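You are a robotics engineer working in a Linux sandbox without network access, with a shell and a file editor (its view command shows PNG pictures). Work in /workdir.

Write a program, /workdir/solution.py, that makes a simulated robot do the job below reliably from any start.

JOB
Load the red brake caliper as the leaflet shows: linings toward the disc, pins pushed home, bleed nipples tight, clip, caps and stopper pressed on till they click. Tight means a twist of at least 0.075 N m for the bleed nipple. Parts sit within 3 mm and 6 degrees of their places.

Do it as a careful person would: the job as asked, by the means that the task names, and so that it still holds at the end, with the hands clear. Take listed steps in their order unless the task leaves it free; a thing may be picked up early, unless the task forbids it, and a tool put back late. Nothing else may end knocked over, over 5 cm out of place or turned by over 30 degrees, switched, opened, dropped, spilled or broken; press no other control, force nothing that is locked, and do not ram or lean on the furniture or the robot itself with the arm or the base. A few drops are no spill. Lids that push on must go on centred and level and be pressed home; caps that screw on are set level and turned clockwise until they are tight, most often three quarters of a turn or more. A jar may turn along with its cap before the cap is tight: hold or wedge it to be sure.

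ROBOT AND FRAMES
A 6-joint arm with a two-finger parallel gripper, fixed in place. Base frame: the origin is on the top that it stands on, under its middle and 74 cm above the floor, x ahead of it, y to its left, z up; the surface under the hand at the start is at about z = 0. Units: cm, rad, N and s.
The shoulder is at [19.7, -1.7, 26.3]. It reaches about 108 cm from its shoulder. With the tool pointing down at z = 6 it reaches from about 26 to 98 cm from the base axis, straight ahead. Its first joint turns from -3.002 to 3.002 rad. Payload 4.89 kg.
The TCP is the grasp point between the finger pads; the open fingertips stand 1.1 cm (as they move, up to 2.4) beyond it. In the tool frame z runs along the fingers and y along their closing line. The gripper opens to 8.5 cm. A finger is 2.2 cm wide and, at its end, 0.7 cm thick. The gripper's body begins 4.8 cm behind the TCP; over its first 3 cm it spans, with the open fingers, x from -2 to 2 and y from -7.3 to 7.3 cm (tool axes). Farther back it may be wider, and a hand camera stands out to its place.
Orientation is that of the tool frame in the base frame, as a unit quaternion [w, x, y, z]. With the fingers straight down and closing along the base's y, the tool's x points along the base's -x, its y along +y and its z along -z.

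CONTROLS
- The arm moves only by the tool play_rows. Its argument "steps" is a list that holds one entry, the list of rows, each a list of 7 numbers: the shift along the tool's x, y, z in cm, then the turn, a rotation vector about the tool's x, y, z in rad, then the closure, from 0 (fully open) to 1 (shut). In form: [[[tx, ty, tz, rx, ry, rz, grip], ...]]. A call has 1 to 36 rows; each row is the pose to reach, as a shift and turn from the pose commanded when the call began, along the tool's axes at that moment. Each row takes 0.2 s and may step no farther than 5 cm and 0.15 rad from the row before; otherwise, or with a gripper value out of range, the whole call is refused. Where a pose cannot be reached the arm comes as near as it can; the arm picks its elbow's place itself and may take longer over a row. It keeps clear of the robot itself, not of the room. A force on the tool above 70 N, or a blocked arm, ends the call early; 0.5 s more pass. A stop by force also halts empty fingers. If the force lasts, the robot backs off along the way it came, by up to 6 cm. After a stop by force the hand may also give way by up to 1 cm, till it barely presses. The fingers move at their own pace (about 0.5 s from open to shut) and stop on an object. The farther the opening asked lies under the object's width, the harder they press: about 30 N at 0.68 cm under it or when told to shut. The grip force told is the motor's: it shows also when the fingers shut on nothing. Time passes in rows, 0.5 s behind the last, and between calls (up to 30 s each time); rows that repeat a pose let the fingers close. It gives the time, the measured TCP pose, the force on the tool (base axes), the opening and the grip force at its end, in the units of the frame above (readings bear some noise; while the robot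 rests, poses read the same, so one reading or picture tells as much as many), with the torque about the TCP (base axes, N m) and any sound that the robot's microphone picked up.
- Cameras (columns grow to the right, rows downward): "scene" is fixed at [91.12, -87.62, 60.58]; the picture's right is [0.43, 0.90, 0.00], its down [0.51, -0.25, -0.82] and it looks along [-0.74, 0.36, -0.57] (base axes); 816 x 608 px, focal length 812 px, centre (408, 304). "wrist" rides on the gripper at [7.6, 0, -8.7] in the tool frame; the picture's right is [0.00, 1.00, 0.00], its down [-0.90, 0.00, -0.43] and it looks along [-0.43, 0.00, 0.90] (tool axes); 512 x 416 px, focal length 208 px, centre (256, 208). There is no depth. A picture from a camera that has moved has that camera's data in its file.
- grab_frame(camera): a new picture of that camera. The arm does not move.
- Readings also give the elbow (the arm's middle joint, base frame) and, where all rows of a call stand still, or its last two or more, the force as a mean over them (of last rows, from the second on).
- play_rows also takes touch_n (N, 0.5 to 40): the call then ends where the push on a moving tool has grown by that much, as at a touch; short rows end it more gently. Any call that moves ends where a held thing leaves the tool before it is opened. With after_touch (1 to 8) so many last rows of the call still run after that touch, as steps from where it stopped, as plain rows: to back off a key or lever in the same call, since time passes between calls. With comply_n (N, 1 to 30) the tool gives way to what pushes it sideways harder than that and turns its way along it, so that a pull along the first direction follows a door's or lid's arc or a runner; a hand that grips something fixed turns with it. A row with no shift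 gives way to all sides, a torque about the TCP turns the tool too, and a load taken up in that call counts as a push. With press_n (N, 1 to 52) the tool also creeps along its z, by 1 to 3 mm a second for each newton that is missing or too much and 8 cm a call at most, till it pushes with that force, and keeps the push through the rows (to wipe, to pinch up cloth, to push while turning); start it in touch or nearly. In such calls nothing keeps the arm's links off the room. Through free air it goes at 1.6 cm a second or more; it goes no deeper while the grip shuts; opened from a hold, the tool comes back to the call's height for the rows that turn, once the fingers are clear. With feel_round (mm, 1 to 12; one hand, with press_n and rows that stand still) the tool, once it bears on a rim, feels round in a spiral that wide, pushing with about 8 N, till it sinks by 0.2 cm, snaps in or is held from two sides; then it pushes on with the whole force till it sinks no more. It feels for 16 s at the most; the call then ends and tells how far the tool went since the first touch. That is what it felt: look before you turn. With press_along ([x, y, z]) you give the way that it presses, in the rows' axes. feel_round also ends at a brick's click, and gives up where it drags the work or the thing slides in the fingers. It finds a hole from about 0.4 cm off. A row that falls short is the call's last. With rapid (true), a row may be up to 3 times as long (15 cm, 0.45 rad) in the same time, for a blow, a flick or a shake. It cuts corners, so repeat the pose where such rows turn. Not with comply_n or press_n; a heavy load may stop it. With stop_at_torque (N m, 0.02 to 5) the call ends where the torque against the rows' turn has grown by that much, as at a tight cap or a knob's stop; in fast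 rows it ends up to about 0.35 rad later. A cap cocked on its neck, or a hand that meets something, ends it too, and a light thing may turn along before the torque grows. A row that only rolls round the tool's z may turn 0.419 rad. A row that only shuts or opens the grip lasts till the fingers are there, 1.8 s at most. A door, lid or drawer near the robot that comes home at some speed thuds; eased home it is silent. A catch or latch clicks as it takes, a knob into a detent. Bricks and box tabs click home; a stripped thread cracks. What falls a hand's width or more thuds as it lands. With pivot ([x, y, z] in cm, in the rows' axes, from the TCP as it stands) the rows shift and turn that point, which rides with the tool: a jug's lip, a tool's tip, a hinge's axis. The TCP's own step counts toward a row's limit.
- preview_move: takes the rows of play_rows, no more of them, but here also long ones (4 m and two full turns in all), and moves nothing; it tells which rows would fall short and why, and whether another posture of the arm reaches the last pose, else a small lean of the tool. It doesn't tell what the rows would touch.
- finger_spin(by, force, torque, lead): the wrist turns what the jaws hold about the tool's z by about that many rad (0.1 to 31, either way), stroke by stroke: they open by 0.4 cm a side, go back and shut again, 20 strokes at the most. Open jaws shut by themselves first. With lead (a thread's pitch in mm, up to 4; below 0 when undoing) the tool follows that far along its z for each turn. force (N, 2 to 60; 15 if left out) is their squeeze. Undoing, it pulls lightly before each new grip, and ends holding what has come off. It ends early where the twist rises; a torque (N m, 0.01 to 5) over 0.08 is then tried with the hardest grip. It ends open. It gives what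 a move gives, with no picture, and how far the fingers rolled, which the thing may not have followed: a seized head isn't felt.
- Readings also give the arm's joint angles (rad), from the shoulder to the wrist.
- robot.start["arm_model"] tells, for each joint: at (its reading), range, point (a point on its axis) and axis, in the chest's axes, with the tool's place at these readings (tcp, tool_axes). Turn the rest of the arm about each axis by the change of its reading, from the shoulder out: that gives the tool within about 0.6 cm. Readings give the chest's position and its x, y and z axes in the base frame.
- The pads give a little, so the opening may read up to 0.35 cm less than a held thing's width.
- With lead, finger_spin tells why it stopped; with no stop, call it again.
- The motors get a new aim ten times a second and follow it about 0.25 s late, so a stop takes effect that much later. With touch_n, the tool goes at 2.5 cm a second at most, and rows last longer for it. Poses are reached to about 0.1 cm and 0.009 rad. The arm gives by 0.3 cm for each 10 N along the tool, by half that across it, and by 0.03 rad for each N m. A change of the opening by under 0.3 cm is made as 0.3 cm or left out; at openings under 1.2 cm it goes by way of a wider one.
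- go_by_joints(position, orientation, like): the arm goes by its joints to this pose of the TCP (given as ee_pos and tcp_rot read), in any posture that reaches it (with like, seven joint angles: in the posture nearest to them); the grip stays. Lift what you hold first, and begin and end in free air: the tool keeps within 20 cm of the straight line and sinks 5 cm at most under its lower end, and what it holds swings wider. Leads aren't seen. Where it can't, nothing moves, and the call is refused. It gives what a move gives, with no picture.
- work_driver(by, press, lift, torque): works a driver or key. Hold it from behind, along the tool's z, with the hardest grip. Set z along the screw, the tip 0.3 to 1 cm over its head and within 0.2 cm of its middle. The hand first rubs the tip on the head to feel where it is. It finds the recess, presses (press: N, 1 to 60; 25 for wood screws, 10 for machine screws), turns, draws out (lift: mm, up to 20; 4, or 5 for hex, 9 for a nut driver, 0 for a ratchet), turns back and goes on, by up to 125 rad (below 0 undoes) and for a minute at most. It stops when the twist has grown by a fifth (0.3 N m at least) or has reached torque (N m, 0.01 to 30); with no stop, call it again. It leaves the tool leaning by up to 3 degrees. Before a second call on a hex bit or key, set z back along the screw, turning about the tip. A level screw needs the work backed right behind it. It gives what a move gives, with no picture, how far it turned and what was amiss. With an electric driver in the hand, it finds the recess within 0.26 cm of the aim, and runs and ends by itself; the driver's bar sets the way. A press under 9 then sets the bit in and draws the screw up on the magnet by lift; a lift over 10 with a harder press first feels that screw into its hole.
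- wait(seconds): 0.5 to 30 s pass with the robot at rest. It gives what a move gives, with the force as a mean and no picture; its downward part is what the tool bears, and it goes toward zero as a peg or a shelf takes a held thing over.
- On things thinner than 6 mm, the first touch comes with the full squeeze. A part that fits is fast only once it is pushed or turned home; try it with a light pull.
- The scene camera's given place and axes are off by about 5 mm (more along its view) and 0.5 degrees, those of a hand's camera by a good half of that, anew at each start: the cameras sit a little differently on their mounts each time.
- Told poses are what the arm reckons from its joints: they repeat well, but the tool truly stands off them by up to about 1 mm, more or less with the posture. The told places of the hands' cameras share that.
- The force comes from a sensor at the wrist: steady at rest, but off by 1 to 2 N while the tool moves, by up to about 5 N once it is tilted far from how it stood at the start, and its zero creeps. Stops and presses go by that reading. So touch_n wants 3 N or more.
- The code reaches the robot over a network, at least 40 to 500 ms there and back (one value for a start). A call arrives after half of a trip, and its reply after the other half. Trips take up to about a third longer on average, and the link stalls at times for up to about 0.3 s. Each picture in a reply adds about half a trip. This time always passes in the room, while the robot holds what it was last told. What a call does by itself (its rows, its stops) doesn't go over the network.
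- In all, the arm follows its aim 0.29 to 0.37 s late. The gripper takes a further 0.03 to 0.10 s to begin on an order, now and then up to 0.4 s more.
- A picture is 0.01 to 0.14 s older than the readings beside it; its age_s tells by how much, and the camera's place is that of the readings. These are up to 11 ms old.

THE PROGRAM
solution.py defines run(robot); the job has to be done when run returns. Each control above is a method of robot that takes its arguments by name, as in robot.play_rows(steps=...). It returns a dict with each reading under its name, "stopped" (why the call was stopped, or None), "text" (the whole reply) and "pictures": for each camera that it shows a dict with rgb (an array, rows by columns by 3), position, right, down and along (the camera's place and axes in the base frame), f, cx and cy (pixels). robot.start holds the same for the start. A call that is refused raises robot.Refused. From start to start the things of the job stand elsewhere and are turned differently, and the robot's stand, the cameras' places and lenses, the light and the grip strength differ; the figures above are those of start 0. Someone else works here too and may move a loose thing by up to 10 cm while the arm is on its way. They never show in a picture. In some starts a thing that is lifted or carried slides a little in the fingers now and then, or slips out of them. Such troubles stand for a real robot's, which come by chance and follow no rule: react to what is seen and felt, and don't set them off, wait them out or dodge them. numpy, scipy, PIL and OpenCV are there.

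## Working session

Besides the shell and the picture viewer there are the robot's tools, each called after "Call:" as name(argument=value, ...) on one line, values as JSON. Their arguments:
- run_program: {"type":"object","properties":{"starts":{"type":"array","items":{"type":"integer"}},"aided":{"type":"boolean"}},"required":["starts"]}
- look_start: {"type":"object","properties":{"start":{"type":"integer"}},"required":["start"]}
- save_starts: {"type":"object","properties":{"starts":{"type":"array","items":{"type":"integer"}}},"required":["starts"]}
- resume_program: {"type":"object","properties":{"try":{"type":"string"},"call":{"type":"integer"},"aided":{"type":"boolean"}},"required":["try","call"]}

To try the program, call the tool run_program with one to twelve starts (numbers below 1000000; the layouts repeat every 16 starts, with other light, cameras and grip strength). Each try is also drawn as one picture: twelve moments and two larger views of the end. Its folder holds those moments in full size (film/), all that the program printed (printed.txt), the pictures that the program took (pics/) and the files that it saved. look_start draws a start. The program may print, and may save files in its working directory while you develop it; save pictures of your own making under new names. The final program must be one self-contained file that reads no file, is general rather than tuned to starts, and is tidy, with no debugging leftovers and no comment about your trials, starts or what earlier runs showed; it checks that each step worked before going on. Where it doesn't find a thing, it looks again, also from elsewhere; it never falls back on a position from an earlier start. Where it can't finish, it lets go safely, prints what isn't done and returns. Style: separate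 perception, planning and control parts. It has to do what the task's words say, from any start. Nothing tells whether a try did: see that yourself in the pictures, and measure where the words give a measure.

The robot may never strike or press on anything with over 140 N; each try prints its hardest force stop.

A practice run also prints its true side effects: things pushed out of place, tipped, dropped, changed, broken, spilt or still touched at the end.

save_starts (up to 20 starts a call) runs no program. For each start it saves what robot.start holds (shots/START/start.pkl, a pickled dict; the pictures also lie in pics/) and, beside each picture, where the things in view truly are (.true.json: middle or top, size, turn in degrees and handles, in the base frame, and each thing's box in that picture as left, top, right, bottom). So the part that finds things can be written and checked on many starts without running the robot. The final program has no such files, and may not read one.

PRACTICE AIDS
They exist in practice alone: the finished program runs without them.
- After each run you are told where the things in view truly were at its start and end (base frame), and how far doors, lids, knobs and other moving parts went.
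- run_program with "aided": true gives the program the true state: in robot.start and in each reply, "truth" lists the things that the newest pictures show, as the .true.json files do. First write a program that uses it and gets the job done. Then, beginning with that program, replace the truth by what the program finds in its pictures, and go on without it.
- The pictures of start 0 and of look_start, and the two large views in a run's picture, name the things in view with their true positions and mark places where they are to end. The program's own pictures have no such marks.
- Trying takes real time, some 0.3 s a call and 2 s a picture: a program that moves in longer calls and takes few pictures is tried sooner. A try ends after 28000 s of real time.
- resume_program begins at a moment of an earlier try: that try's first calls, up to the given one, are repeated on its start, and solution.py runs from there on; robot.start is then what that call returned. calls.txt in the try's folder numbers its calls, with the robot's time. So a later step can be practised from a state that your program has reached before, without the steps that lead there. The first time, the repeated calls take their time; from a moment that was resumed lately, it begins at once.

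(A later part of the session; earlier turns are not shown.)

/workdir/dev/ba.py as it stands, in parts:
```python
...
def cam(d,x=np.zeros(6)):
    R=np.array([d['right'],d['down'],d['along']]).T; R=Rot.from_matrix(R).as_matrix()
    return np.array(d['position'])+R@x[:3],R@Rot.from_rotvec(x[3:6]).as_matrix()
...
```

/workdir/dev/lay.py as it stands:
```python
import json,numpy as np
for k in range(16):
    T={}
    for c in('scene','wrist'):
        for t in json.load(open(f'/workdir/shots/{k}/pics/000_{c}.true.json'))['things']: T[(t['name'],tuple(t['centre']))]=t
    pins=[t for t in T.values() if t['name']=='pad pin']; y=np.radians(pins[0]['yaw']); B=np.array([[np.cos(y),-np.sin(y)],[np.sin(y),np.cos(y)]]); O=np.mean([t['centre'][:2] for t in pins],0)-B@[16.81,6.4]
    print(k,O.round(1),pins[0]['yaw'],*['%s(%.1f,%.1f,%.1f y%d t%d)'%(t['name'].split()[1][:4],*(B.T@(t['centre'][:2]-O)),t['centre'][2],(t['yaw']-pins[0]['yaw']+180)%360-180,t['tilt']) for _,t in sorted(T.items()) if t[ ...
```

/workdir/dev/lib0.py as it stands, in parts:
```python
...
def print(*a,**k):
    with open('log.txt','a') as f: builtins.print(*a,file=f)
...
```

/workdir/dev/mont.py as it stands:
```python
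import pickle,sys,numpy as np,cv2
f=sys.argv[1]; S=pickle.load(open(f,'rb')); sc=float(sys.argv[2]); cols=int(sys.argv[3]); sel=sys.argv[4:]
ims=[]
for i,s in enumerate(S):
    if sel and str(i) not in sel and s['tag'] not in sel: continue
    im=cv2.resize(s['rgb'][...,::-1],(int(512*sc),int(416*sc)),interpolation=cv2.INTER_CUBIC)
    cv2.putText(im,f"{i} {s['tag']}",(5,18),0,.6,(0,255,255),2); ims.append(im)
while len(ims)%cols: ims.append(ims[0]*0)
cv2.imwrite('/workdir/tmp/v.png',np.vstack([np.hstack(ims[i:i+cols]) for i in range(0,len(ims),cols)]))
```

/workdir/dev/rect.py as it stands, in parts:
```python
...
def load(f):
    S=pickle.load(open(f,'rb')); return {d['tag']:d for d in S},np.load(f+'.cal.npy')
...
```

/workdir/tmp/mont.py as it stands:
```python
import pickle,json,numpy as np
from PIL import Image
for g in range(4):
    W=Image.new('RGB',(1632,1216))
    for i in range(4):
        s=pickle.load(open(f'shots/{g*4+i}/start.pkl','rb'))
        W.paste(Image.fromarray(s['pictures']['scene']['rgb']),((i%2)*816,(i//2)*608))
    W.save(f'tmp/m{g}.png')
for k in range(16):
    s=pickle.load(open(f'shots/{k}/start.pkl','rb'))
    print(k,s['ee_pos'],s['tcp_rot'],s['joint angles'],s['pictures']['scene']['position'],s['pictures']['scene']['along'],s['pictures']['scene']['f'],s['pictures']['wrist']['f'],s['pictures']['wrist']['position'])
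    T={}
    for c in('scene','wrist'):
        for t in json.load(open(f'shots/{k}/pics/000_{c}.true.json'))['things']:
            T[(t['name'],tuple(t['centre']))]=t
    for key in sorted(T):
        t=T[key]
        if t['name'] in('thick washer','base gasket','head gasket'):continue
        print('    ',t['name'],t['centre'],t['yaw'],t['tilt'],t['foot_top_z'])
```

View /workdir/tmp/v.png

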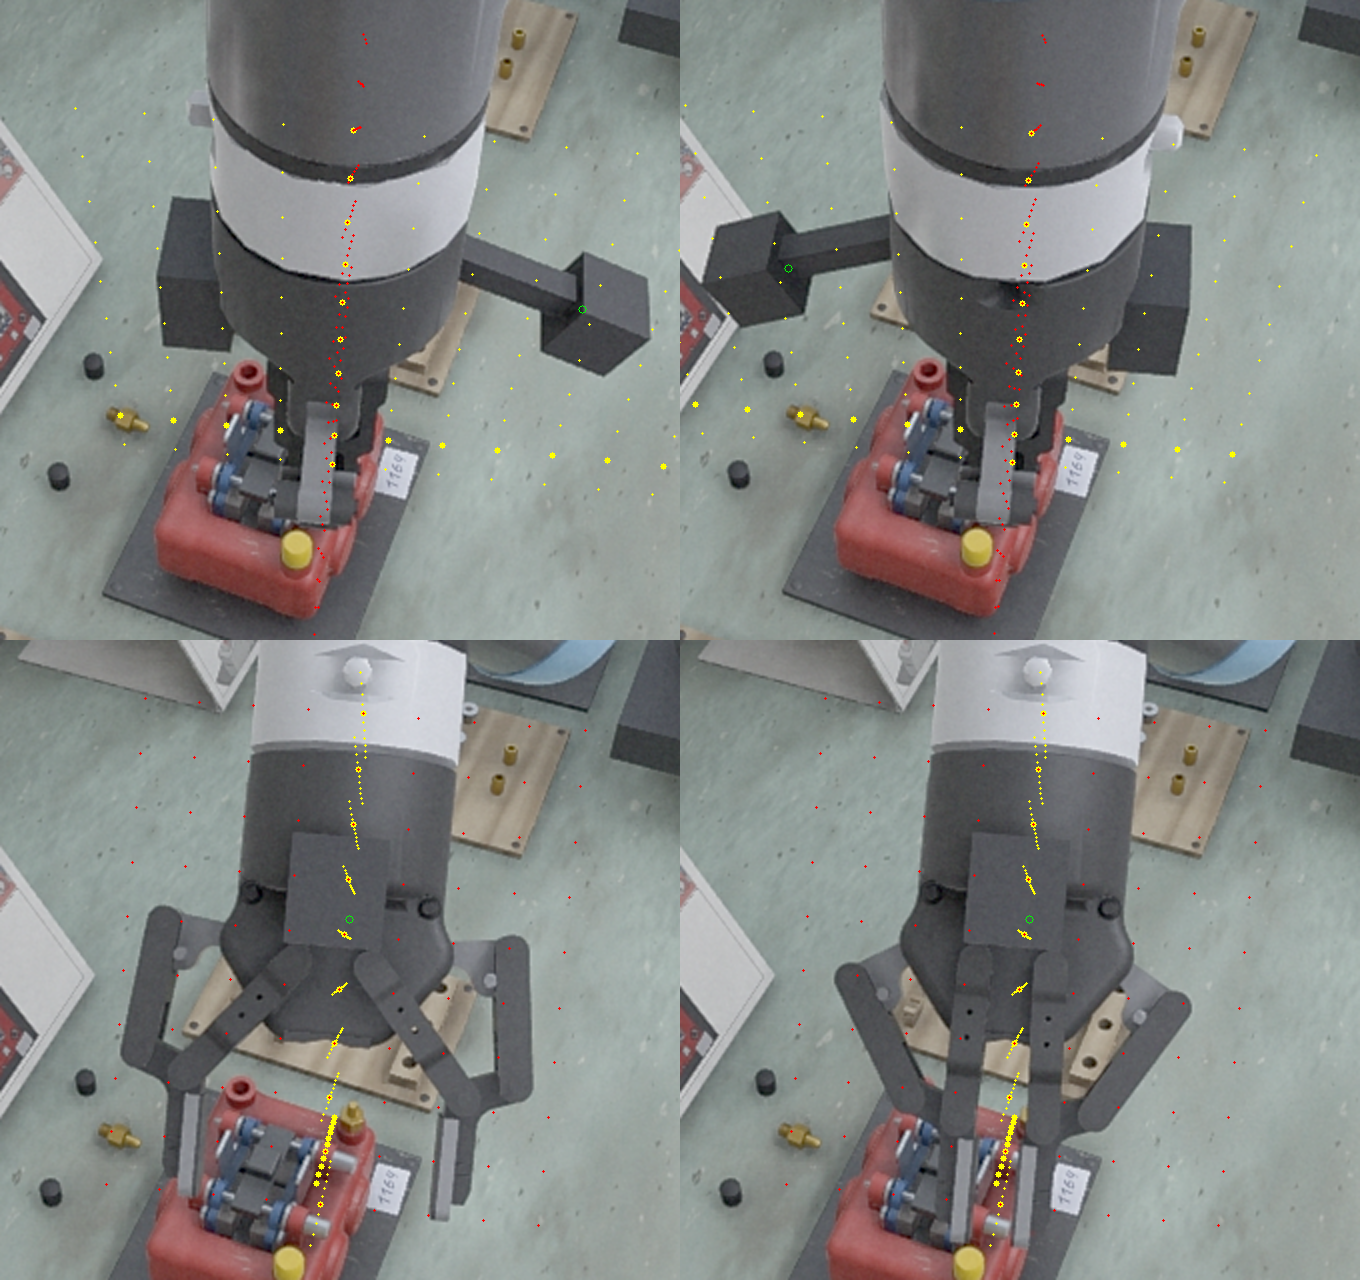

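```bash
cd /workdir
df -h /workdir | tail -1; du -sh runs; python3 - <<'E'
import pickle,numpy as np
np.set_printoptions(precision=3,suppress=True,linewidth=170)
for k in (0,2,9):
    s=pickle.load(open(f'shots/{k}/start.pkl','rb'))
    m=s['arm_model']
    for kk,v in m.items(): print(kk,np.array(v).tolist() if not isinstance(v,str) else v)
    print(s['chest position'],s['chest axes'],s['ee_pos'],s['tcp_rot']); print([k for k in s])
E
python3 dev/lay.py | head -120
```

```text
/dev/vda        252G  1.7G   80G   3% /
237M	runs
at [-1.69454, 0.15603, 0.0, 1.74742, 1.90485, 1.57307, -1.69855]
range [[-2.96706, 2.96706], [-1.65806, 1.95477], [0.0, 0.0], [0.03491, 2.86234], [-1.15192, 4.76475], [-2.96706, 2.96706], [-3.05433, 3.05433]]
point [[6.0, 0.0, 0.0], [19.69, -1.7, 0.0], [19.69, -1.7, 0.0], [5.88, -6.64, 41.99], [1.3, -43.41, 29.19], [13.91, -44.98, 29.19], [12.65, -54.91, 19.2]]
axis [[0.0, 0.0, 1.0], [0.9923, -0.1235, 0.0], [0.0, 0.0, 0.0], [0.9923, -0.1235, 0.0], [-0.9923, 0.1235, 0.0], [0.1235, 0.9923, -0.0014], [-0.0025, -0.0011, -1.0]]
slides [False, False, False, False, False, False, False]
tcp [12.61, -54.93, 4.99]
tool_axes [[-1.0, -0.0039, 0.0025], [-0.0039, 1.0, -0.0011], [-0.0025, -0.0011, -1.0]]
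[-0.0, 0.01, 26.29] [[1.0, 0.0004, 0.0], [-0.0004, 1.0, 0.0], [0.0, 0.0, 1.0]] [12.64, -54.93, 31.28] [-0.001, -0.002, 1.0, -0.001]
['stopped', 'text', 'clock', 'ee_pos', 'tcp_rot', 'ft_force', 'ft_torque', 'opening', 'gripper_force', 'joint angles', 'elbow', 'chest position', 'chest axes', 'pictures', 'arm_model']
at [1.35804, 0.2042, 0.0, 1.55614, 1.75982, 1.5708, 1.35804]
range [[-2.96706, 2.96706], [-1.65806, 1.95477], [0.0, 0.0], [0.03491, 2.86234], [-1.15192, 4.76475], [-2.96706, 2.96706], [-3.05433, 3.05433]]
point [[6.0, 0.0, 0.0], [-7.49, 2.91, 0.0], [-7.49, 2.91, 0.0], [7.14, 8.57, 41.62], [15.27, 46.2, 34.23], [2.85, 48.88, 34.23], [4.96, 58.65, 24.23]]
axis [[0.0, 0.0, 1.0], [-0.9774, 0.2112, 0.0], [0.0, 0.0, 0.0], [-0.9774, 0.2112, 0.0], [0.9774, -0.2112, 0.0], [-0.2112, -0.9774, 0.0006], [-0.0001, -0.0006, -1.0]]
slides [False, False, False, False, False, False, False]
tcp [4.96, 58.64, 10.02]
tool_axes [[-1.0, 0.0, 0.0001], [0.0, 1.0, -0.0006], [-0.0001, -0.0006, -1.0]]
[0.0, 0.0, 26.31] [[1.0, 0.0, 0.0], [0.0, 1.0, 0.0], [0.0, 0.0, 1.0]] [4.96, 58.64, 36.32] [0.0, 0.0, 1.0, 0.0]
['stopped', 'text', 'clock', 'ee_pos', 'tcp_rot', 'ft_force', 'ft_torque', 'opening', 'gripper_force', 'joint angles', 'elbow', 'chest position', 'chest axes', 'pictures', 'arm_model']
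at [-1.27845, 0.19111, 0.0, 1.76261, 1.95372, 1.57132, -1.27828]
range [[-2.96706, 2.96706], [-1.65806, 1.95477], [0.0, 0.0], [0.03491, 2.86234], [-1.15192, 4.76475], [-2.96706, 2.96706], [-3.05433, 3.05433]]
point [[6.0, 0.0, 0.0], [19.21, 3.98, 0.0], [19.21, 3.98, 0.0], [9.0, -7.53, 41.73], [19.48, -42.35, 27.08], [31.64, -38.69, 27.08], [34.52, -48.27, 17.08]]
axis [[0.0, 0.0, 1.0], [0.9576, 0.2882, 0.0], [0.0, 0.0, 0.0], [0.9576, 0.2882, 0.0], [-0.9576, -0.2882, 0.0], [-0.2882, 0.9576, -0.0001], [-0.0005, -0.0002, -1.0]]
slides [False, False, False, False, False, False, False]
tcp [34.51, -48.27, 2.88]
tool_axes [[-1.0, 0.0001, 0.0005], [0.0001, 1.0, -0.0002], [-0.0005, -0.0002, -1.0]]
[0.01, -0.02, 26.29] [[1.0, 0.0004, 0.0], [-0.0004, 1.0, 0.0], [0.0, 0.0, 1.0]] [34.53, -48.25, 29.18] [0.0, 0.0, 1.0, 0.0]
['stopped', 'text', 'clock', 'ee_pos', 'tcp_rot', 'ft_force', 'ft_torque', 'opening', 'gripper_force', 'joint angles', 'elbow', 'chest position', 'chest axes', 'pictures', 'arm_model']
0 [ 29.2 -65.6] 135.0 nipp(30.2,4.1,0.7 y-126 t90) nipp(25.7,-5.0,0.7 y54 t90) leaf(10.4,30.4,13.3 y-2 t0) cap(2.9,14.3,0.8 y154 t0) cap(7.1,-6.6,1.4 y-92 t0) stop(8.0,14.0,0.9 y-175 t90) clip(31.2,-4.5,0.9 y45 t0)
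1 [25.8 67. ] -90.0 nipp(27.4,-2.6,0.7 y-57 t90) nipp(11.5,-2.6,0.8 y77 t77) cap(-11.6,-6.4,0.8 y32 t180) cap(30.5,4.5,0.8 y-99 t0) stop(-10.7,-0.8,0.9 y-6 t90) clip(16.4,-12.5,0.9 y-27 t0)
2 [25.8 67. ] -90.0 nipp(24.3,13.3,0.7 y-54 t90) nipp(5.5,14.2,0.7 y-126 t90) cap(24.2,-14.1,0.8 y57 t0) cap(29.5,8.3,0.8 y142 t0) stop(15.6,-8.6,0.9 y155 t90) clip(-3.0,10.9,0.9 y-164 t0)
3 [25.8 57. ] -90.0 nipp(6.5,-14.4,0.7 y89 t90) nipp(3.1,11.5,0.7 y-4 t90) cap(-2.5,13.8,0.8 y-54 t0) cap(6.2,15.5,0.8 y170 t0) stop(30.6,-3.2,0.9 y96 t90) clip(25.0,12.1,1.3 y-134 t8)
4 [25.8 67. ] -90.0 nipp(17.7,-9.4,0.7 y-171 t90) nipp(25.6,-7.3,0.7 y-1 t90) cap(2.6,-9.5,0.7 y177 t87) cap(31.2,13.7,0.8 y-6 t0) stop(25.6,-4.1,0.8 y6 t90) clip(4.7,15.4,0.9 y-36 t0)
5 [ 29.2 -58.5] 135.0 nipp(3.2,-7.4,1.3 y-110 t90) nipp(-11.5,-7.7,0.7 y164 t90) leaf(-0.5,31.1,13.3 y1 t0) cap(10.5,17.1,0.8 y147 t0) cap(-0.1,12.8,0.8 y-59 t0) stop(23.0,14.0,0.8 y117 t90) clip(3.7,-13.0,0.9 y37 t0)
6 [ 29.2 -58.5] 135.0 nipp(27.3,2.1,0.7 y90 t90) nipp(-12.3,2.0,0.7 y151 t90) cap(29.3,16.1,0.8 y87 t0) cap(2.0,12.3,0.8 y-167 t0) stop(-14.3,-14.7,0.9 y-178 t90) clip(-7.1,12.4,0.9 y-88 t0)
7 [ 29.2 -58.6] 135.0 nipp(31.1,-6.2,0.7 y141 t90) nipp(10.6,-2.0,0.7 y147 t90) leaf(-9.1,30.7,13.3 y-1 t0) cap(7.0,12.4,0.8 y118 t0) cap(-9.4,-18.5,0.8 y-167 t0) stop(2.2,16.1,0.9 y-173 t90) clip(27.7,5.3,0.9 y-132 t0)
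8 [25.8 62. ] -90.0 nipp(24.9,-11.7,0.7 y35 t90) nipp(-10.7,6.1,0.7 y-137 t90) leaf(11.6,30.6,13.3 y3 t0) cap(23.6,-1.5,1.6 y-137 t0) cap(13.3,14.4,0.8 y-50 t0) stop(8.8,2.9,1.5 y62 t90) clip(30.4,-1.1,0.9 y-32 t0)
9 [ 29.2 -58.5] 135.0 nipp(9.5,-10.4,0.7 y32 t90) nipp(2.2,-10.9,0.7 y-167 t90) leaf(3.2,28.4,13.3 y0 t0) cap(6.2,15.1,0.8 y137 t0) cap(3.6,11.2,0.8 y-172 t0) stop(-16.8,-10.4,0.9 y164 t90) clip(22.7,-4.4,2.3 y-122 t0)
10 [25.8 72.1] -90.0 nipp(4.6,-8.7,0.7 y-116 t90) nipp(29.7,8.5,0.7 y165 t90) cap(8.8,-15.5,0.8 y152 t0) cap(32.7,-7.3,0.8 y154 t0) stop(29.1,1.8,0.9 y141 t90) clip(-4.1,9.7,1.2 y109 t6)
11 [25.8 62. ] -90.0 nipp(14.7,-8.6,0.7 y-43 t90) nipp(2.1,6.8,1.3 y75 t90) leaf(-5.2,25.8,13.3 y-8 t0) cap(-0.2,-14.7,0.8 y-114 t0) cap(27.9,-10.9,0.8 y-37 t0) stop(7.8,-7.4,1.5 y146 t90) clip(23.9,12.9,1.0 y129 t7)
12 [ 22.1 -58.5] 135.0 nipp(15.3,16.1,0.7 y37 t90) nipp(29.7,-0.7,0.7 y84 t90) cap(-3.8,17.3,0.8 y14 t0) cap(21.2,-12.5,0.8 y15 t0) stop(-3.8,9.9,0.9 y93 t90) clip(-8.9,6.5,0.9 y-130 t0)
13 [25.8 62. ] -90.0 nipp(2.7,-8.8,0.7 y-67 t90) nipp(-3.6,11.7,0.7 y-32 t90) leaf(-10.0,27.3,13.3 y-6 t0) cap(6.2,7.6,1.4 y76 t0) cap(4.0,11.8,0.8 y-39 t0) stop(30.6,-1.1,0.9 y136 t90) clip(27.9,8.0,0.9 y68 t180)
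14 [ 25.7 -55. ] 135.0 nipp(31.3,9.2,0.7 y-90 t90) nipp(9.0,1.0,1.3 y38 t90) leaf(-8.6,25.9,13.3 y6 t0) cap(15.5,14.0,0.8 y80 t0) cap(22.5,-10.0,0.8 y-10 t0) stop(-2.1,-12.9,0.9 y147 t90) clip(13.5,-10.9,0.9 y138 t0)
15 [25.8 67. ] -90.0 nipp(4.6,12.5,0.7 y113 t90) nipp(13.5,15.0,0.7 y28 t90) leaf(0.4,29.2,13.3 y-3 t0) cap(26.9,0.6,0.8 y158 t0) cap(-6.6,12.6,0.8 y34 t0) stop(5.0,-10.1,0.9 y86 t90) clip(29.1,6.5,0.9 y154 t0)
```

```bash
cd /workdir && python3 - <<'E'
import pickle,numpy as np,cv2
ims=[]
for k in range(16):
    s=pickle.load(open(f'shots/{k}/start.pkl','rb'))
    im=cv2.resize(cv2.cvtColor(s['pictures']['scene']['rgb'],cv2.COLOR_RGB2BGR),None,fx=.55,fy=.55,interpolation=cv2.INTER_AREA)
    cv2.putText(im,str(k),(5,20),0,.7,(0,255,255),2); ims.append(im)
cv2.imwrite('tmp/v.png',np.vstack([np.hstack(ims[i:i+4]) for i in range(0,16,4)]))
E
```

```text
(no output)
```

View /workdir/tmp/v.png

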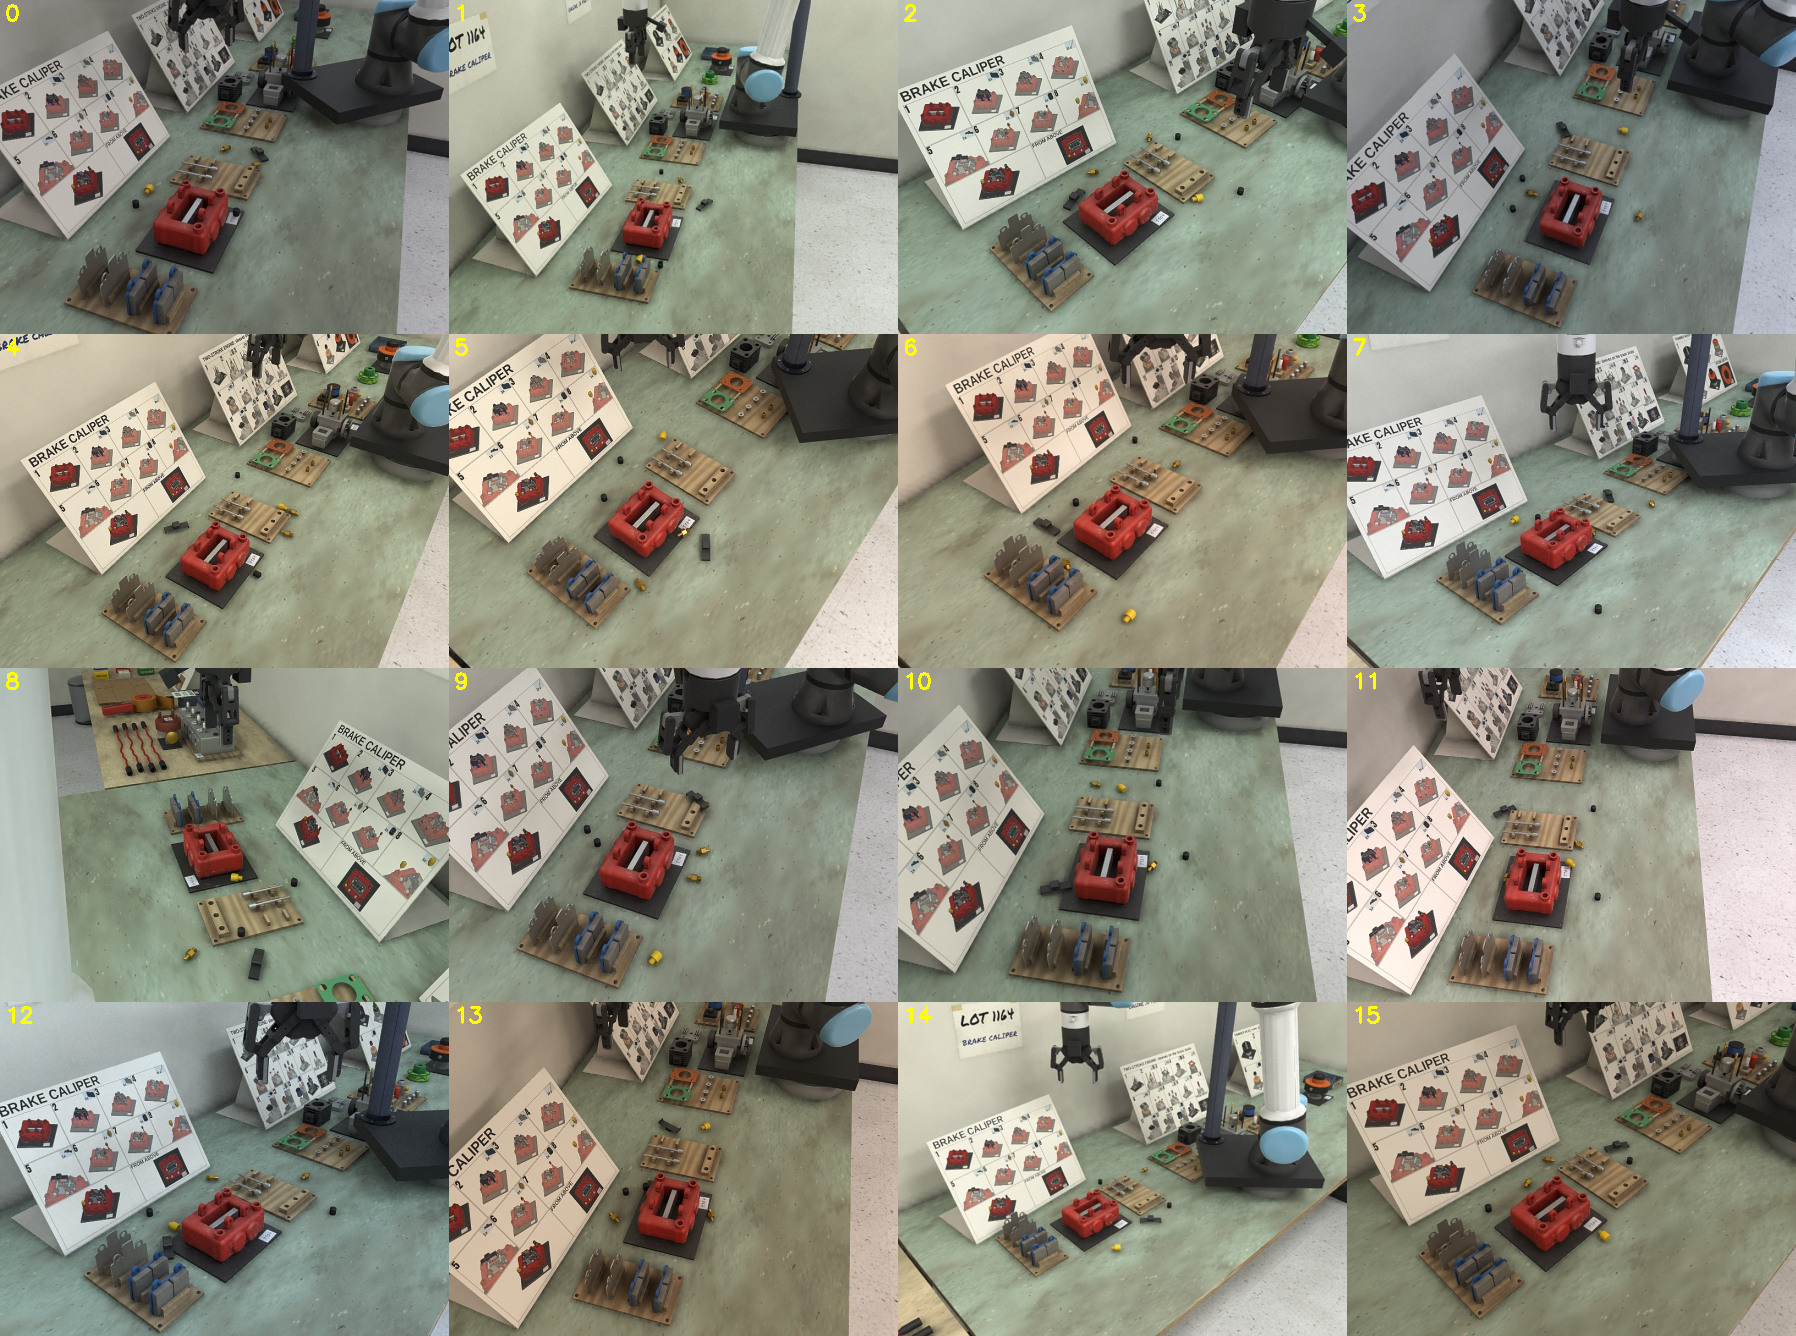

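```bash
cd /workdir && python3 - <<'E'
import pickle
for r in ('004_start2','008_start2','007_start3','009_start3'):
    S=pickle.load(open(f'runs/{r}/shots.pkl','rb')); print(r,[s['tag'] for s in S])
E
python3 dev/mont.py runs/004_start2/shots.pkl 0.9 4; cat dev/meas.py | head -60
```

```text
004_start2 ['cal90', 'cal135', 'cal180', 'cal225', 'cal270', 'cal315', 'cal360', 'cal400', 'top270', 'top180', 'top90', 'front', 'right', 'rack', 'rackf', 'rack2', 'rack4', 'rack5', 'board0', 'board2', 'board3', 'board', 'boardf', 's', 'g8', 'g7', 'g6', 'g5', 'g4', 'g3', 'g2', 'g1', 'g0']
008_start2 ['stop155', 'stop200', 'cap130', 'cap270', 'nip-54', 'nip-100', 'nip-144', 'clip-74', 'clip100', 'clip-10', 'c180', 'c180', 'c90', 'c135', 'c180']
007_start3 ['pad above', 's', 'pad down', 'pad in', 'pad above', 's', 'pad down', 'pad in', 'shim above', 's', 'shim in', 'shim above', 's', 'shim in', 'front', 'pin held', 'pin front', 's', 'pin in', 'pin held', 'pin front', 's', 'pin in', 'done']
009_start3 ['clip', 'nipple', 'nipple above', 'nipple in', 'nipple', 'nipple above', 'nipple in', 'cap', 'cap', 'stopper', 'stopper above', 'stopper in', 'done']
from rect import *
from ba import gmask
from scipy.ndimage import map_coordinates, gaussian_filter
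from scipy.optimize import least_squares
GM=gmask()
def seg(a,b,n=12):
    a,b=np.array(a,float),np.array(b,float); t=np.linspace(.1,.9,n)[:,None]; return a+(b-a)*t,np.tile((b-a)/np.linalg.norm(b-a),(n,1))
def circ(c,r,ax='z',n=20,a0=0,a1=2*np.pi):
    a=a0+(np.arange(n)+.5)/n*(a1-a0); e1,e2={'z':([1,0,0],[0,1,0]),'v':([1,0,0],[0,0,1]),'u':([0,1,0],[0,0,1])}[ax]; e1,e2=np.array(e1),np.array(e2)
    return np.array(c)+r*(np.cos(a)[:,None]*e1+np.sin(a)[:,None]*e2),-np.sin(a)[:,None]*e1+np.cos(a)[:,None]*e2
def cat(*L): return np.vstack([l[0] for l in L]),np.vstack([l[1] for l in L])
def rectz(u0,u1,v0,v1,z,n=12): return cat(seg([u0,v0,z],[u1,v0,z],n),seg([u1,v0,z],[u1,v1,z],n),seg([u1,v1,z],[u0,v1,z],n),seg([u0,v1,z],[u0,v0,z],n))
def hidden(P,X,boxes):
    h=np.zeros(len(X),bool); D=P-X
    for lo,hi in boxes:
        t0=(np.array(lo)-X)/D; t1=(np.array(hi)-X)/D; a=np.minimum(t0,t1).max(1); b=np.maximum(t0,t1).min(1); h|=(b>np.maximum(a,0.004))&(a<1)
    return h
def fit(name,fun,p0,views,x,O,B,boxes=(),rng=(3,2,1.5),draw=None,vis=None):
    p=np.array(p0,float)
    cams=[cam(d,x) for d in views]; cams=[(B.T@(P-O),B.T@R) for P,R in cams]
    def proj(X,k):
        P,R=cams[k]; Y=(X-P)@R; return Y[:,:2]/Y[:,2:]*views[k]['f']+[255.5,207.5]
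    for r in rng:
        obs=[]; X,T=fun(p)
        for k,d in enumerate(views):
            uv=proj(X,k); t=proj(X+.01*T,k)-uv; t/=np.linalg.norm(t,axis=1)[:,None]; n=np.c_[-t[:,1],t[:,0]]
            ok=(uv>4).all(1)&(uv[:,0]<507)&(uv[:,1]<411); ok[ok]&=GM[uv[ok,1].astype(int),uv[ok,0].astype(int)]>0; ok&=~hidden(cams[k][0],X,boxes)
            if vis: ok&=vis(cams[k][0],X,T)
            s=np.arange(-r-.5,r+.51,.25); Q=uv[:,None]+s[None,:,None]*n[:,None]
            im=gaussian_filter(d['rgb'].astype('f4'),(.6,.6,0))
            pr=np.stack([map_coordinates(im[...,c],[Q[...,1],Q[...,0]],order=3) for c in range(3)],-1)
            g=np.linalg.norm(pr[:,2:]-pr[:,:-2],axis=2); i=g.argmax(1); ok&=(i>0)&(i<g.shape[1]-1)&(g.max(1)>3); i=i.clip(1,g.shape[1]-2); j=np.arange(len(g))
            o=s[i+1]+.25*.5*(g[j,i-1]-g[j,i+1])/np.minimum(g[j,i-1]-2*g[j,i]+g[j,i+1],-1e-6)
            obs.append((ok,uv+o[:,None]*n,n))
        def res(p):
            X=fun(p)[0]; return np.concatenate([((proj(X,k)-m)*n).sum(1)[ok] for k,(ok,m,n) in enumerate(obs)]+[(p-p0)*.05])
        s=least_squares(res,p,loss='cauchy',f_scale=.3); p=s.x
    print(name,np.round(p,3),'n',len(s.fun),'med',np.round(np.median(abs(s.fun)),2)); return p
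if __name__=='__main__':
    S,x=load('../runs/004_start2/shots.pkl'); O=np.array([25.8,67,0]); B=np.array([[0,-1,0],[1,0,0],[0,0,1.]]).T
    V=[d for t,d in S.items() if t[:3] in('cal','top','fro','rig')]
    body=[([-6.4,-4.9,.6],[-4.1,4.9,6]),([4.1,-4.9,.6],[6.4,4.9,6]),([-6.4,-4.9,.6],[6.4,-2.5,6]),([-6.4,2.5,.6],[6.4,4.9,6])]
    ears=[([u-.8,v-.5,6],[u+.8,v+.5,8.1]) for u in(-2.45,2.45) for v in(-3.1,3.1)]
    F=lambda n,f,p,v=V,b=body+ears,**k:fit(n,f,p,v,x,O,B,b,**k)
    F('disc',lambda p:rectz(*p),[-4,4,-.6,.6,5.3],rng=(5,3,2,1.5))
    for u,v in((5.55,3.7),(5.55,-3.7),(-5.55,-3.7)):
        F('boss hole',lambda p:circ(p[:3],p[3]),[u,v,7.1,.55]); F(' outer',lambda p:circ(p[:3],p[3]),[u,v,7.1,.97],rng=(2,1.5))
    for u in(-2.45,2.45):
        for v,sg in((-3.7,-1),(-2.7,1),(2.7,-1),(3.7,1)):
            F('ear hole',lambda p:circ(p[:3],p[3],'v'),[u,v,7.6,.35],b=[],vis=lambda P,X,T:sg*(P[1]-X[:,1])>3,rng=(4,2,1.5))
    F('plate',lambda p:rectz(*p,30),[-9,9,-7.8,7.8,.6],vis=lambda P,X,T:((P-X)*np.cross(T,[0,0,1])).sum(1)<0,v=[d for d in S.values() if d['cam']=='wrist' and d['opening']>8.3])
    Vb=[d for t,d in S.items() if t[:3] in('boa','cal')]
    for u in(15,18.6,22.2): F('holder',lambda p:circ(p[:3],p[3]),[u,-4.6,2.3,.45],v=Vb,rng=(5,3,2))
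    far=lambda P,X,T:((P-X)*np.cross(T,[0,0,1])).sum(1)<0
    F('board',lambda p:rectz(*p,30),[12.7,24.5,-7,11,.8],v=Vb,rng=(6,4,2,1.5))
    for u in (13.5,23.7):
        for v in (-6.4,10.2): F('screw',lambda p:circ(p[:3],p[3]),[u,v,.85,.33],v=Vb,rng=(6,4,2,1.5))
    Vr=[d for t,d in S.items() if t[:3] in('rac','cal')]
    F('rack',lambda p:rectz(*p,30),[-24,-13,-7,12.5,.8],v=Vr,rng=(8,4,2,1.5))
```

View /workdir/tmp/v.png

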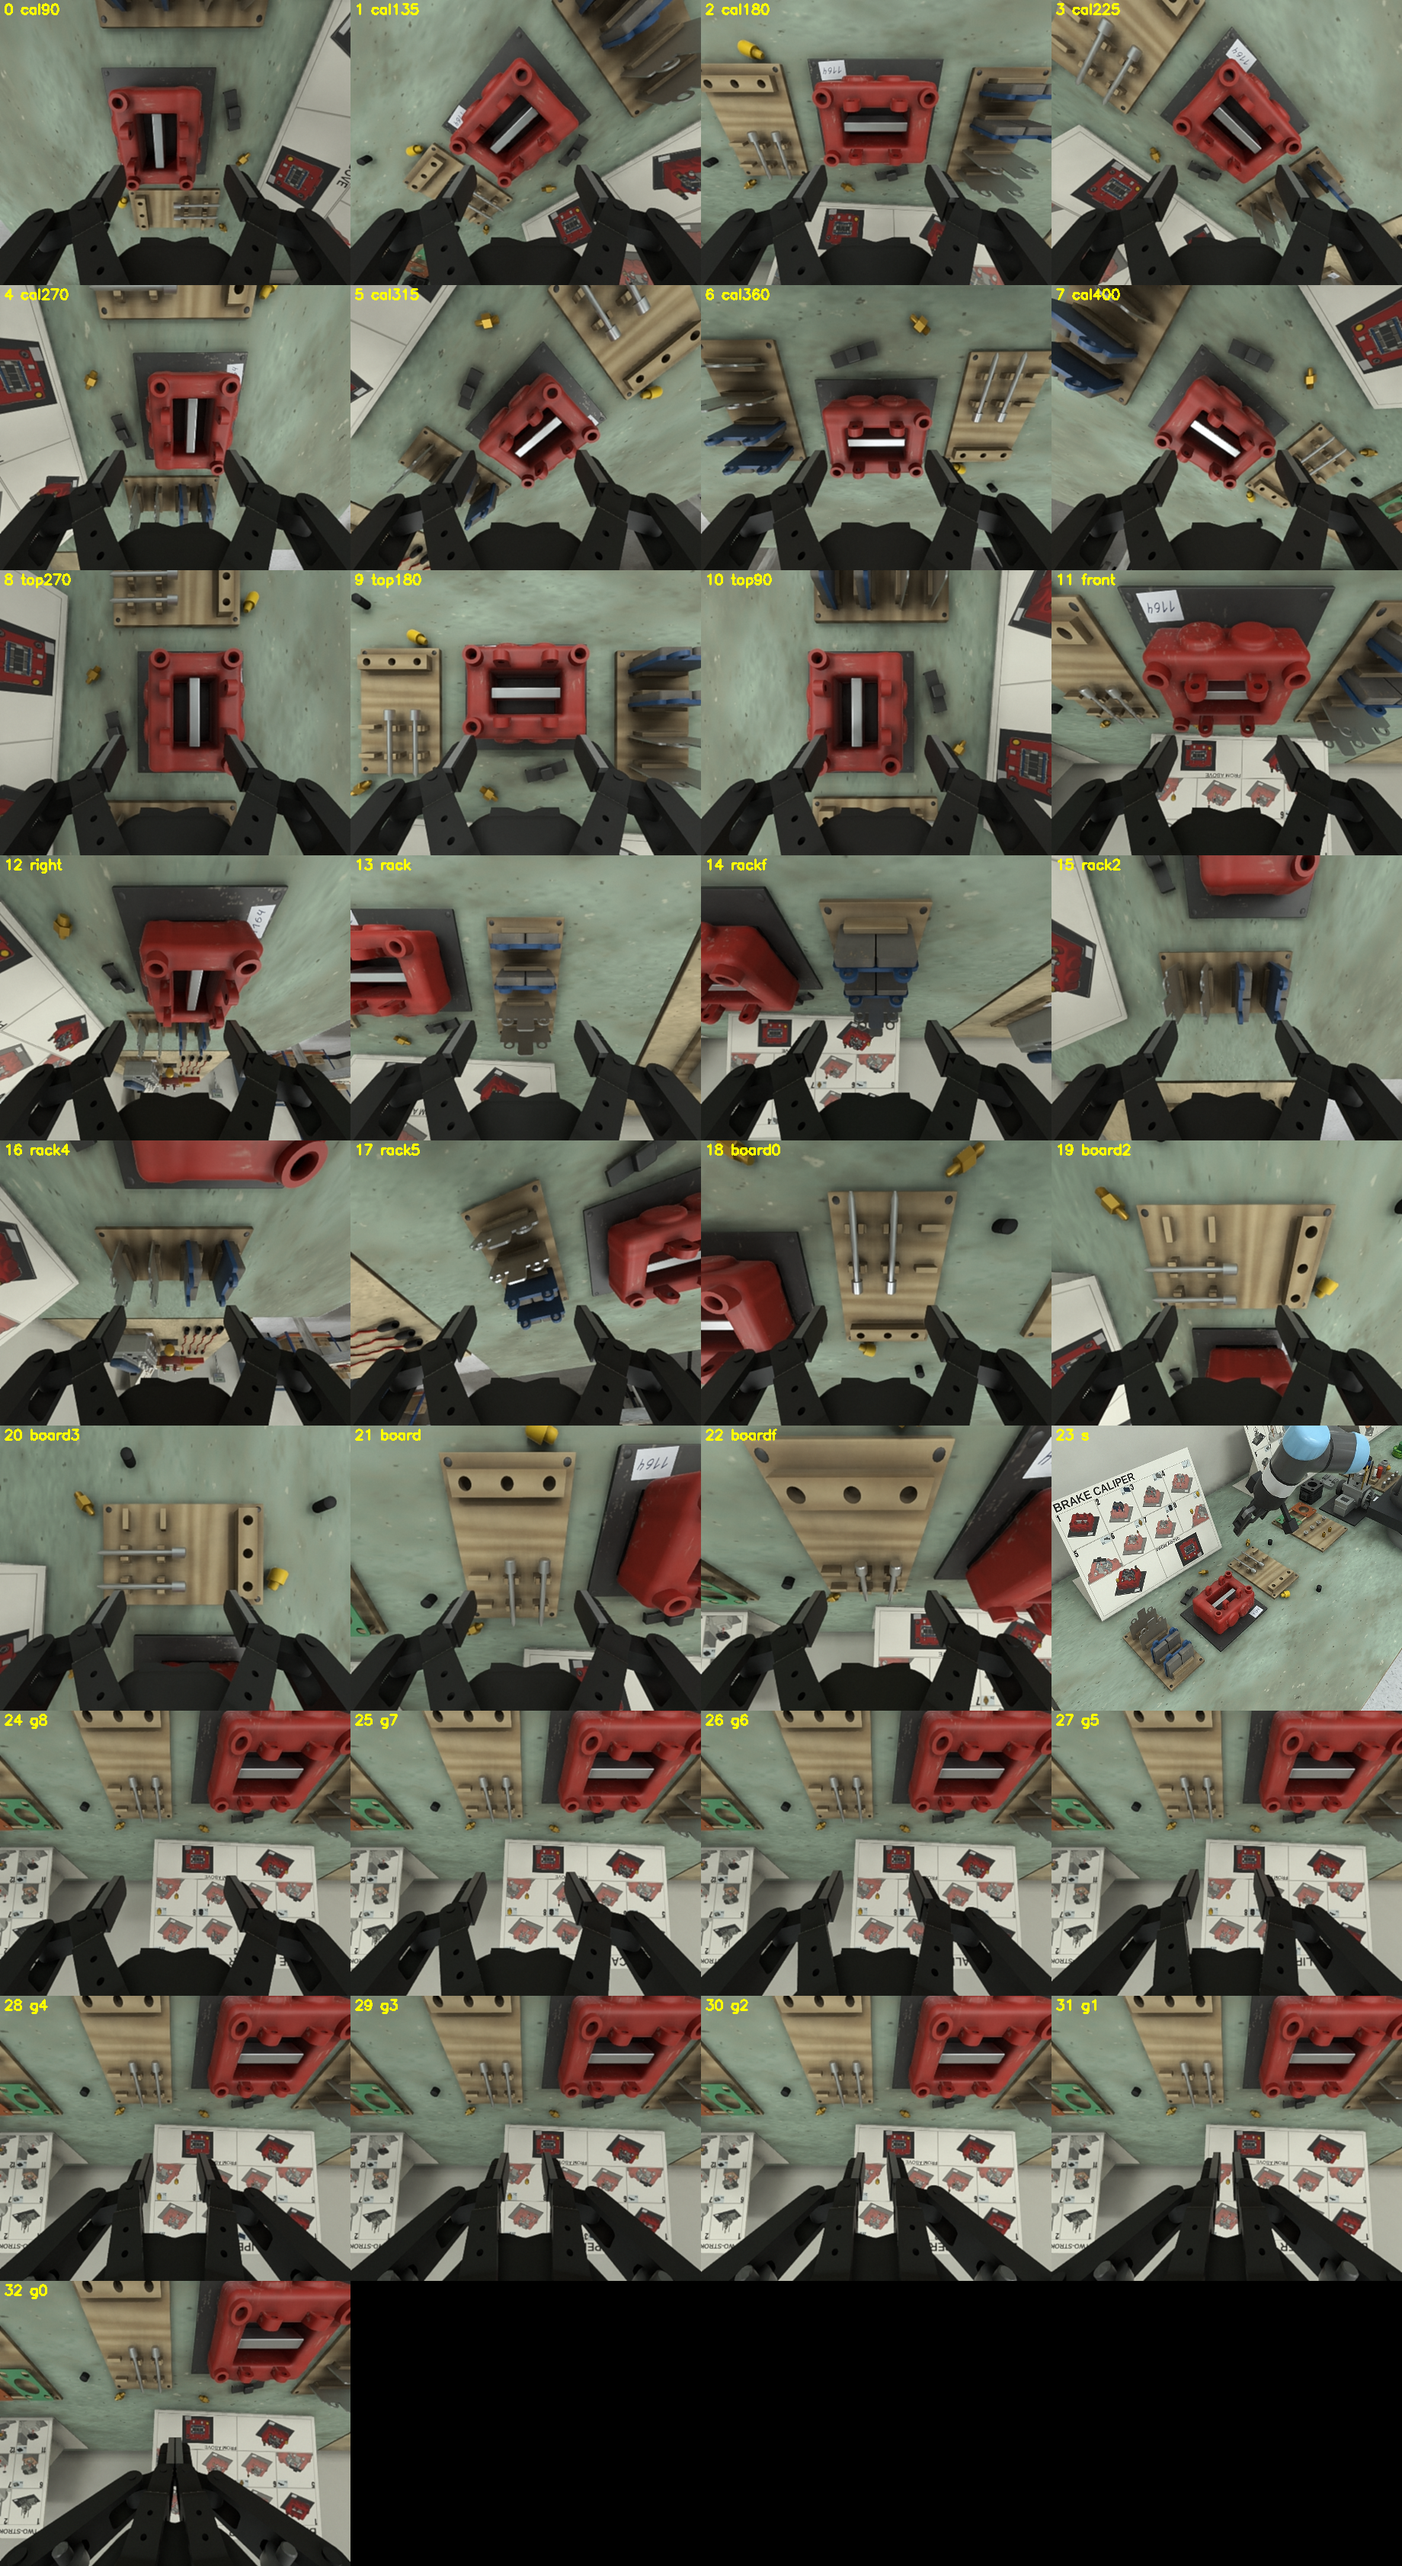

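```bash
cd /workdir && cat dev/rect.py && cat > tmp/g.py <<'E'
import sys; sys.path.insert(0,'dev')
import os; os.chdir('dev')
from rect import *
from ba import *
from scipy.ndimage import map_coordinates
S,x=load('../runs/004_start2/shots.pkl'); O=np.array([25.8,67,0]); B=np.array([[0,-1,0],[1,0,0],[0,0,1.]]).T
def plane(d,v,k=50):
    P,R=cam(d,x); P,R=B.T@(P-O),B.T@R
    u,z=np.meshgrid(np.arange(-5.5,5.5,1/k),np.arange(9,-.5,-1/k)); X=np.stack([u-18.5,u*0+v,z],-1); Y=(X-P)@R; uv=Y[...,:2]/Y[...,2:]*d['f']+[255.5,207.5]
    im=cv2.remap(d['rgb'][...,::-1].copy(),uv[...,0].astype('f4'),uv[...,1].astype('f4'),cv2.INTER_CUBIC); im=(255*(im/200.).clip(0,1)**.6).astype('u1')
    for a in range(-5,6):
        for b in range(0,9): cv2.circle(im,(int((a+5.5)*k),int((9-b)*k)),2 if a==0 else 1,(0,255,255),-1)
    return im
cv2.imwrite('../tmp/v.png',np.vstack([np.hstack([plane(S['rackf'],-4.85),plane(S['rackf'],-3.85),plane(S['rack5'],1.45)]),np.hstack([plane(S['rack5'],10),plane(S['rack'],5.6),plane(S['rack'],-4.85)])]))
E
python3 tmp/g.py
```

```text
import pickle,sys,numpy as np,cv2
from ba import cam
def rect(d,x,O,U,V,ur,vr,ppc=60,grid=True):
    P,R=cam(d,x); O,U,V=map(np.array,(O,U,V))
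    us=np.arange(ur[0],ur[1],1/ppc); vs=np.arange(vr[1],vr[0],-1/ppc)
    X=(O+us[None,:,None]*U+vs[:,None,None]*V-P)@R
    im=cv2.remap(d['rgb'][...,::-1],(X[...,0]/X[...,2]*d['f']+d['cx']-.5).astype('f4'),(X[...,1]/X[...,2]*d['f']+d['cy']-.5).astype('f4'),cv2.INTER_CUBIC)
    im=(255*(im/255.)**.7).astype('u1')
    if grid:
        for u in range(int(np.ceil(ur[0])),int(ur[1])+1):
            cv2.putText(im,str(u),(int((u-ur[0])*ppc)-5,12),0,.4,(255,255,0),1)
            for v in range(int(np.ceil(vr[0])),int(vr[1])+1):
                cv2.circle(im,(int(round((u-ur[0])*ppc)),int(round((vr[1]-v)*ppc))),1,(255,255,0),-1)
        for v in range(int(np.ceil(vr[0])),int(vr[1])+1): cv2.putText(im,str(v),(2,int((vr[1]-v)*ppc)+4),0,.4,(255,255,0),1)
    return im
def load(f):
    S=pickle.load(open(f,'rb')); return {d['tag']:d for d in S},np.load(f+'.cal.npy')
def tri(x,obs):
    A=np.zeros((3,3));b=np.zeros(3)
    for d,uv in obs:
        P,R=cam(d,x); r=R@[(uv[0]-d['cx'])/d['f'],(uv[1]-d['cy'])/d['f'],1]; r/=np.linalg.norm(r); M=np.eye(3)-np.outer(r,r); A+=M;b+=M@P
    return np.linalg.solve(A,b)
def show(ims,cols):
    h=max(i.shape[0] for i in ims);w=max(i.shape[1] for i in ims)
    ims=[cv2.copyMakeBorder(i,0,h-i.shape[0],0,w-i.shape[1],0) for i in ims]
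    while len(ims)%cols: ims.append(ims[0]*0)
    cv2.imwrite('/workdir/tmp/v.png',np.vstack([np.hstack(ims[i:i+cols]) for i in range(0,len(ims),cols)]))Traceback (most recent call last):
  File "/workdir/tmp/g.py", line 3, in <module>
    from rect import *
ModuleNotFoundError: No module named 'rect'
```

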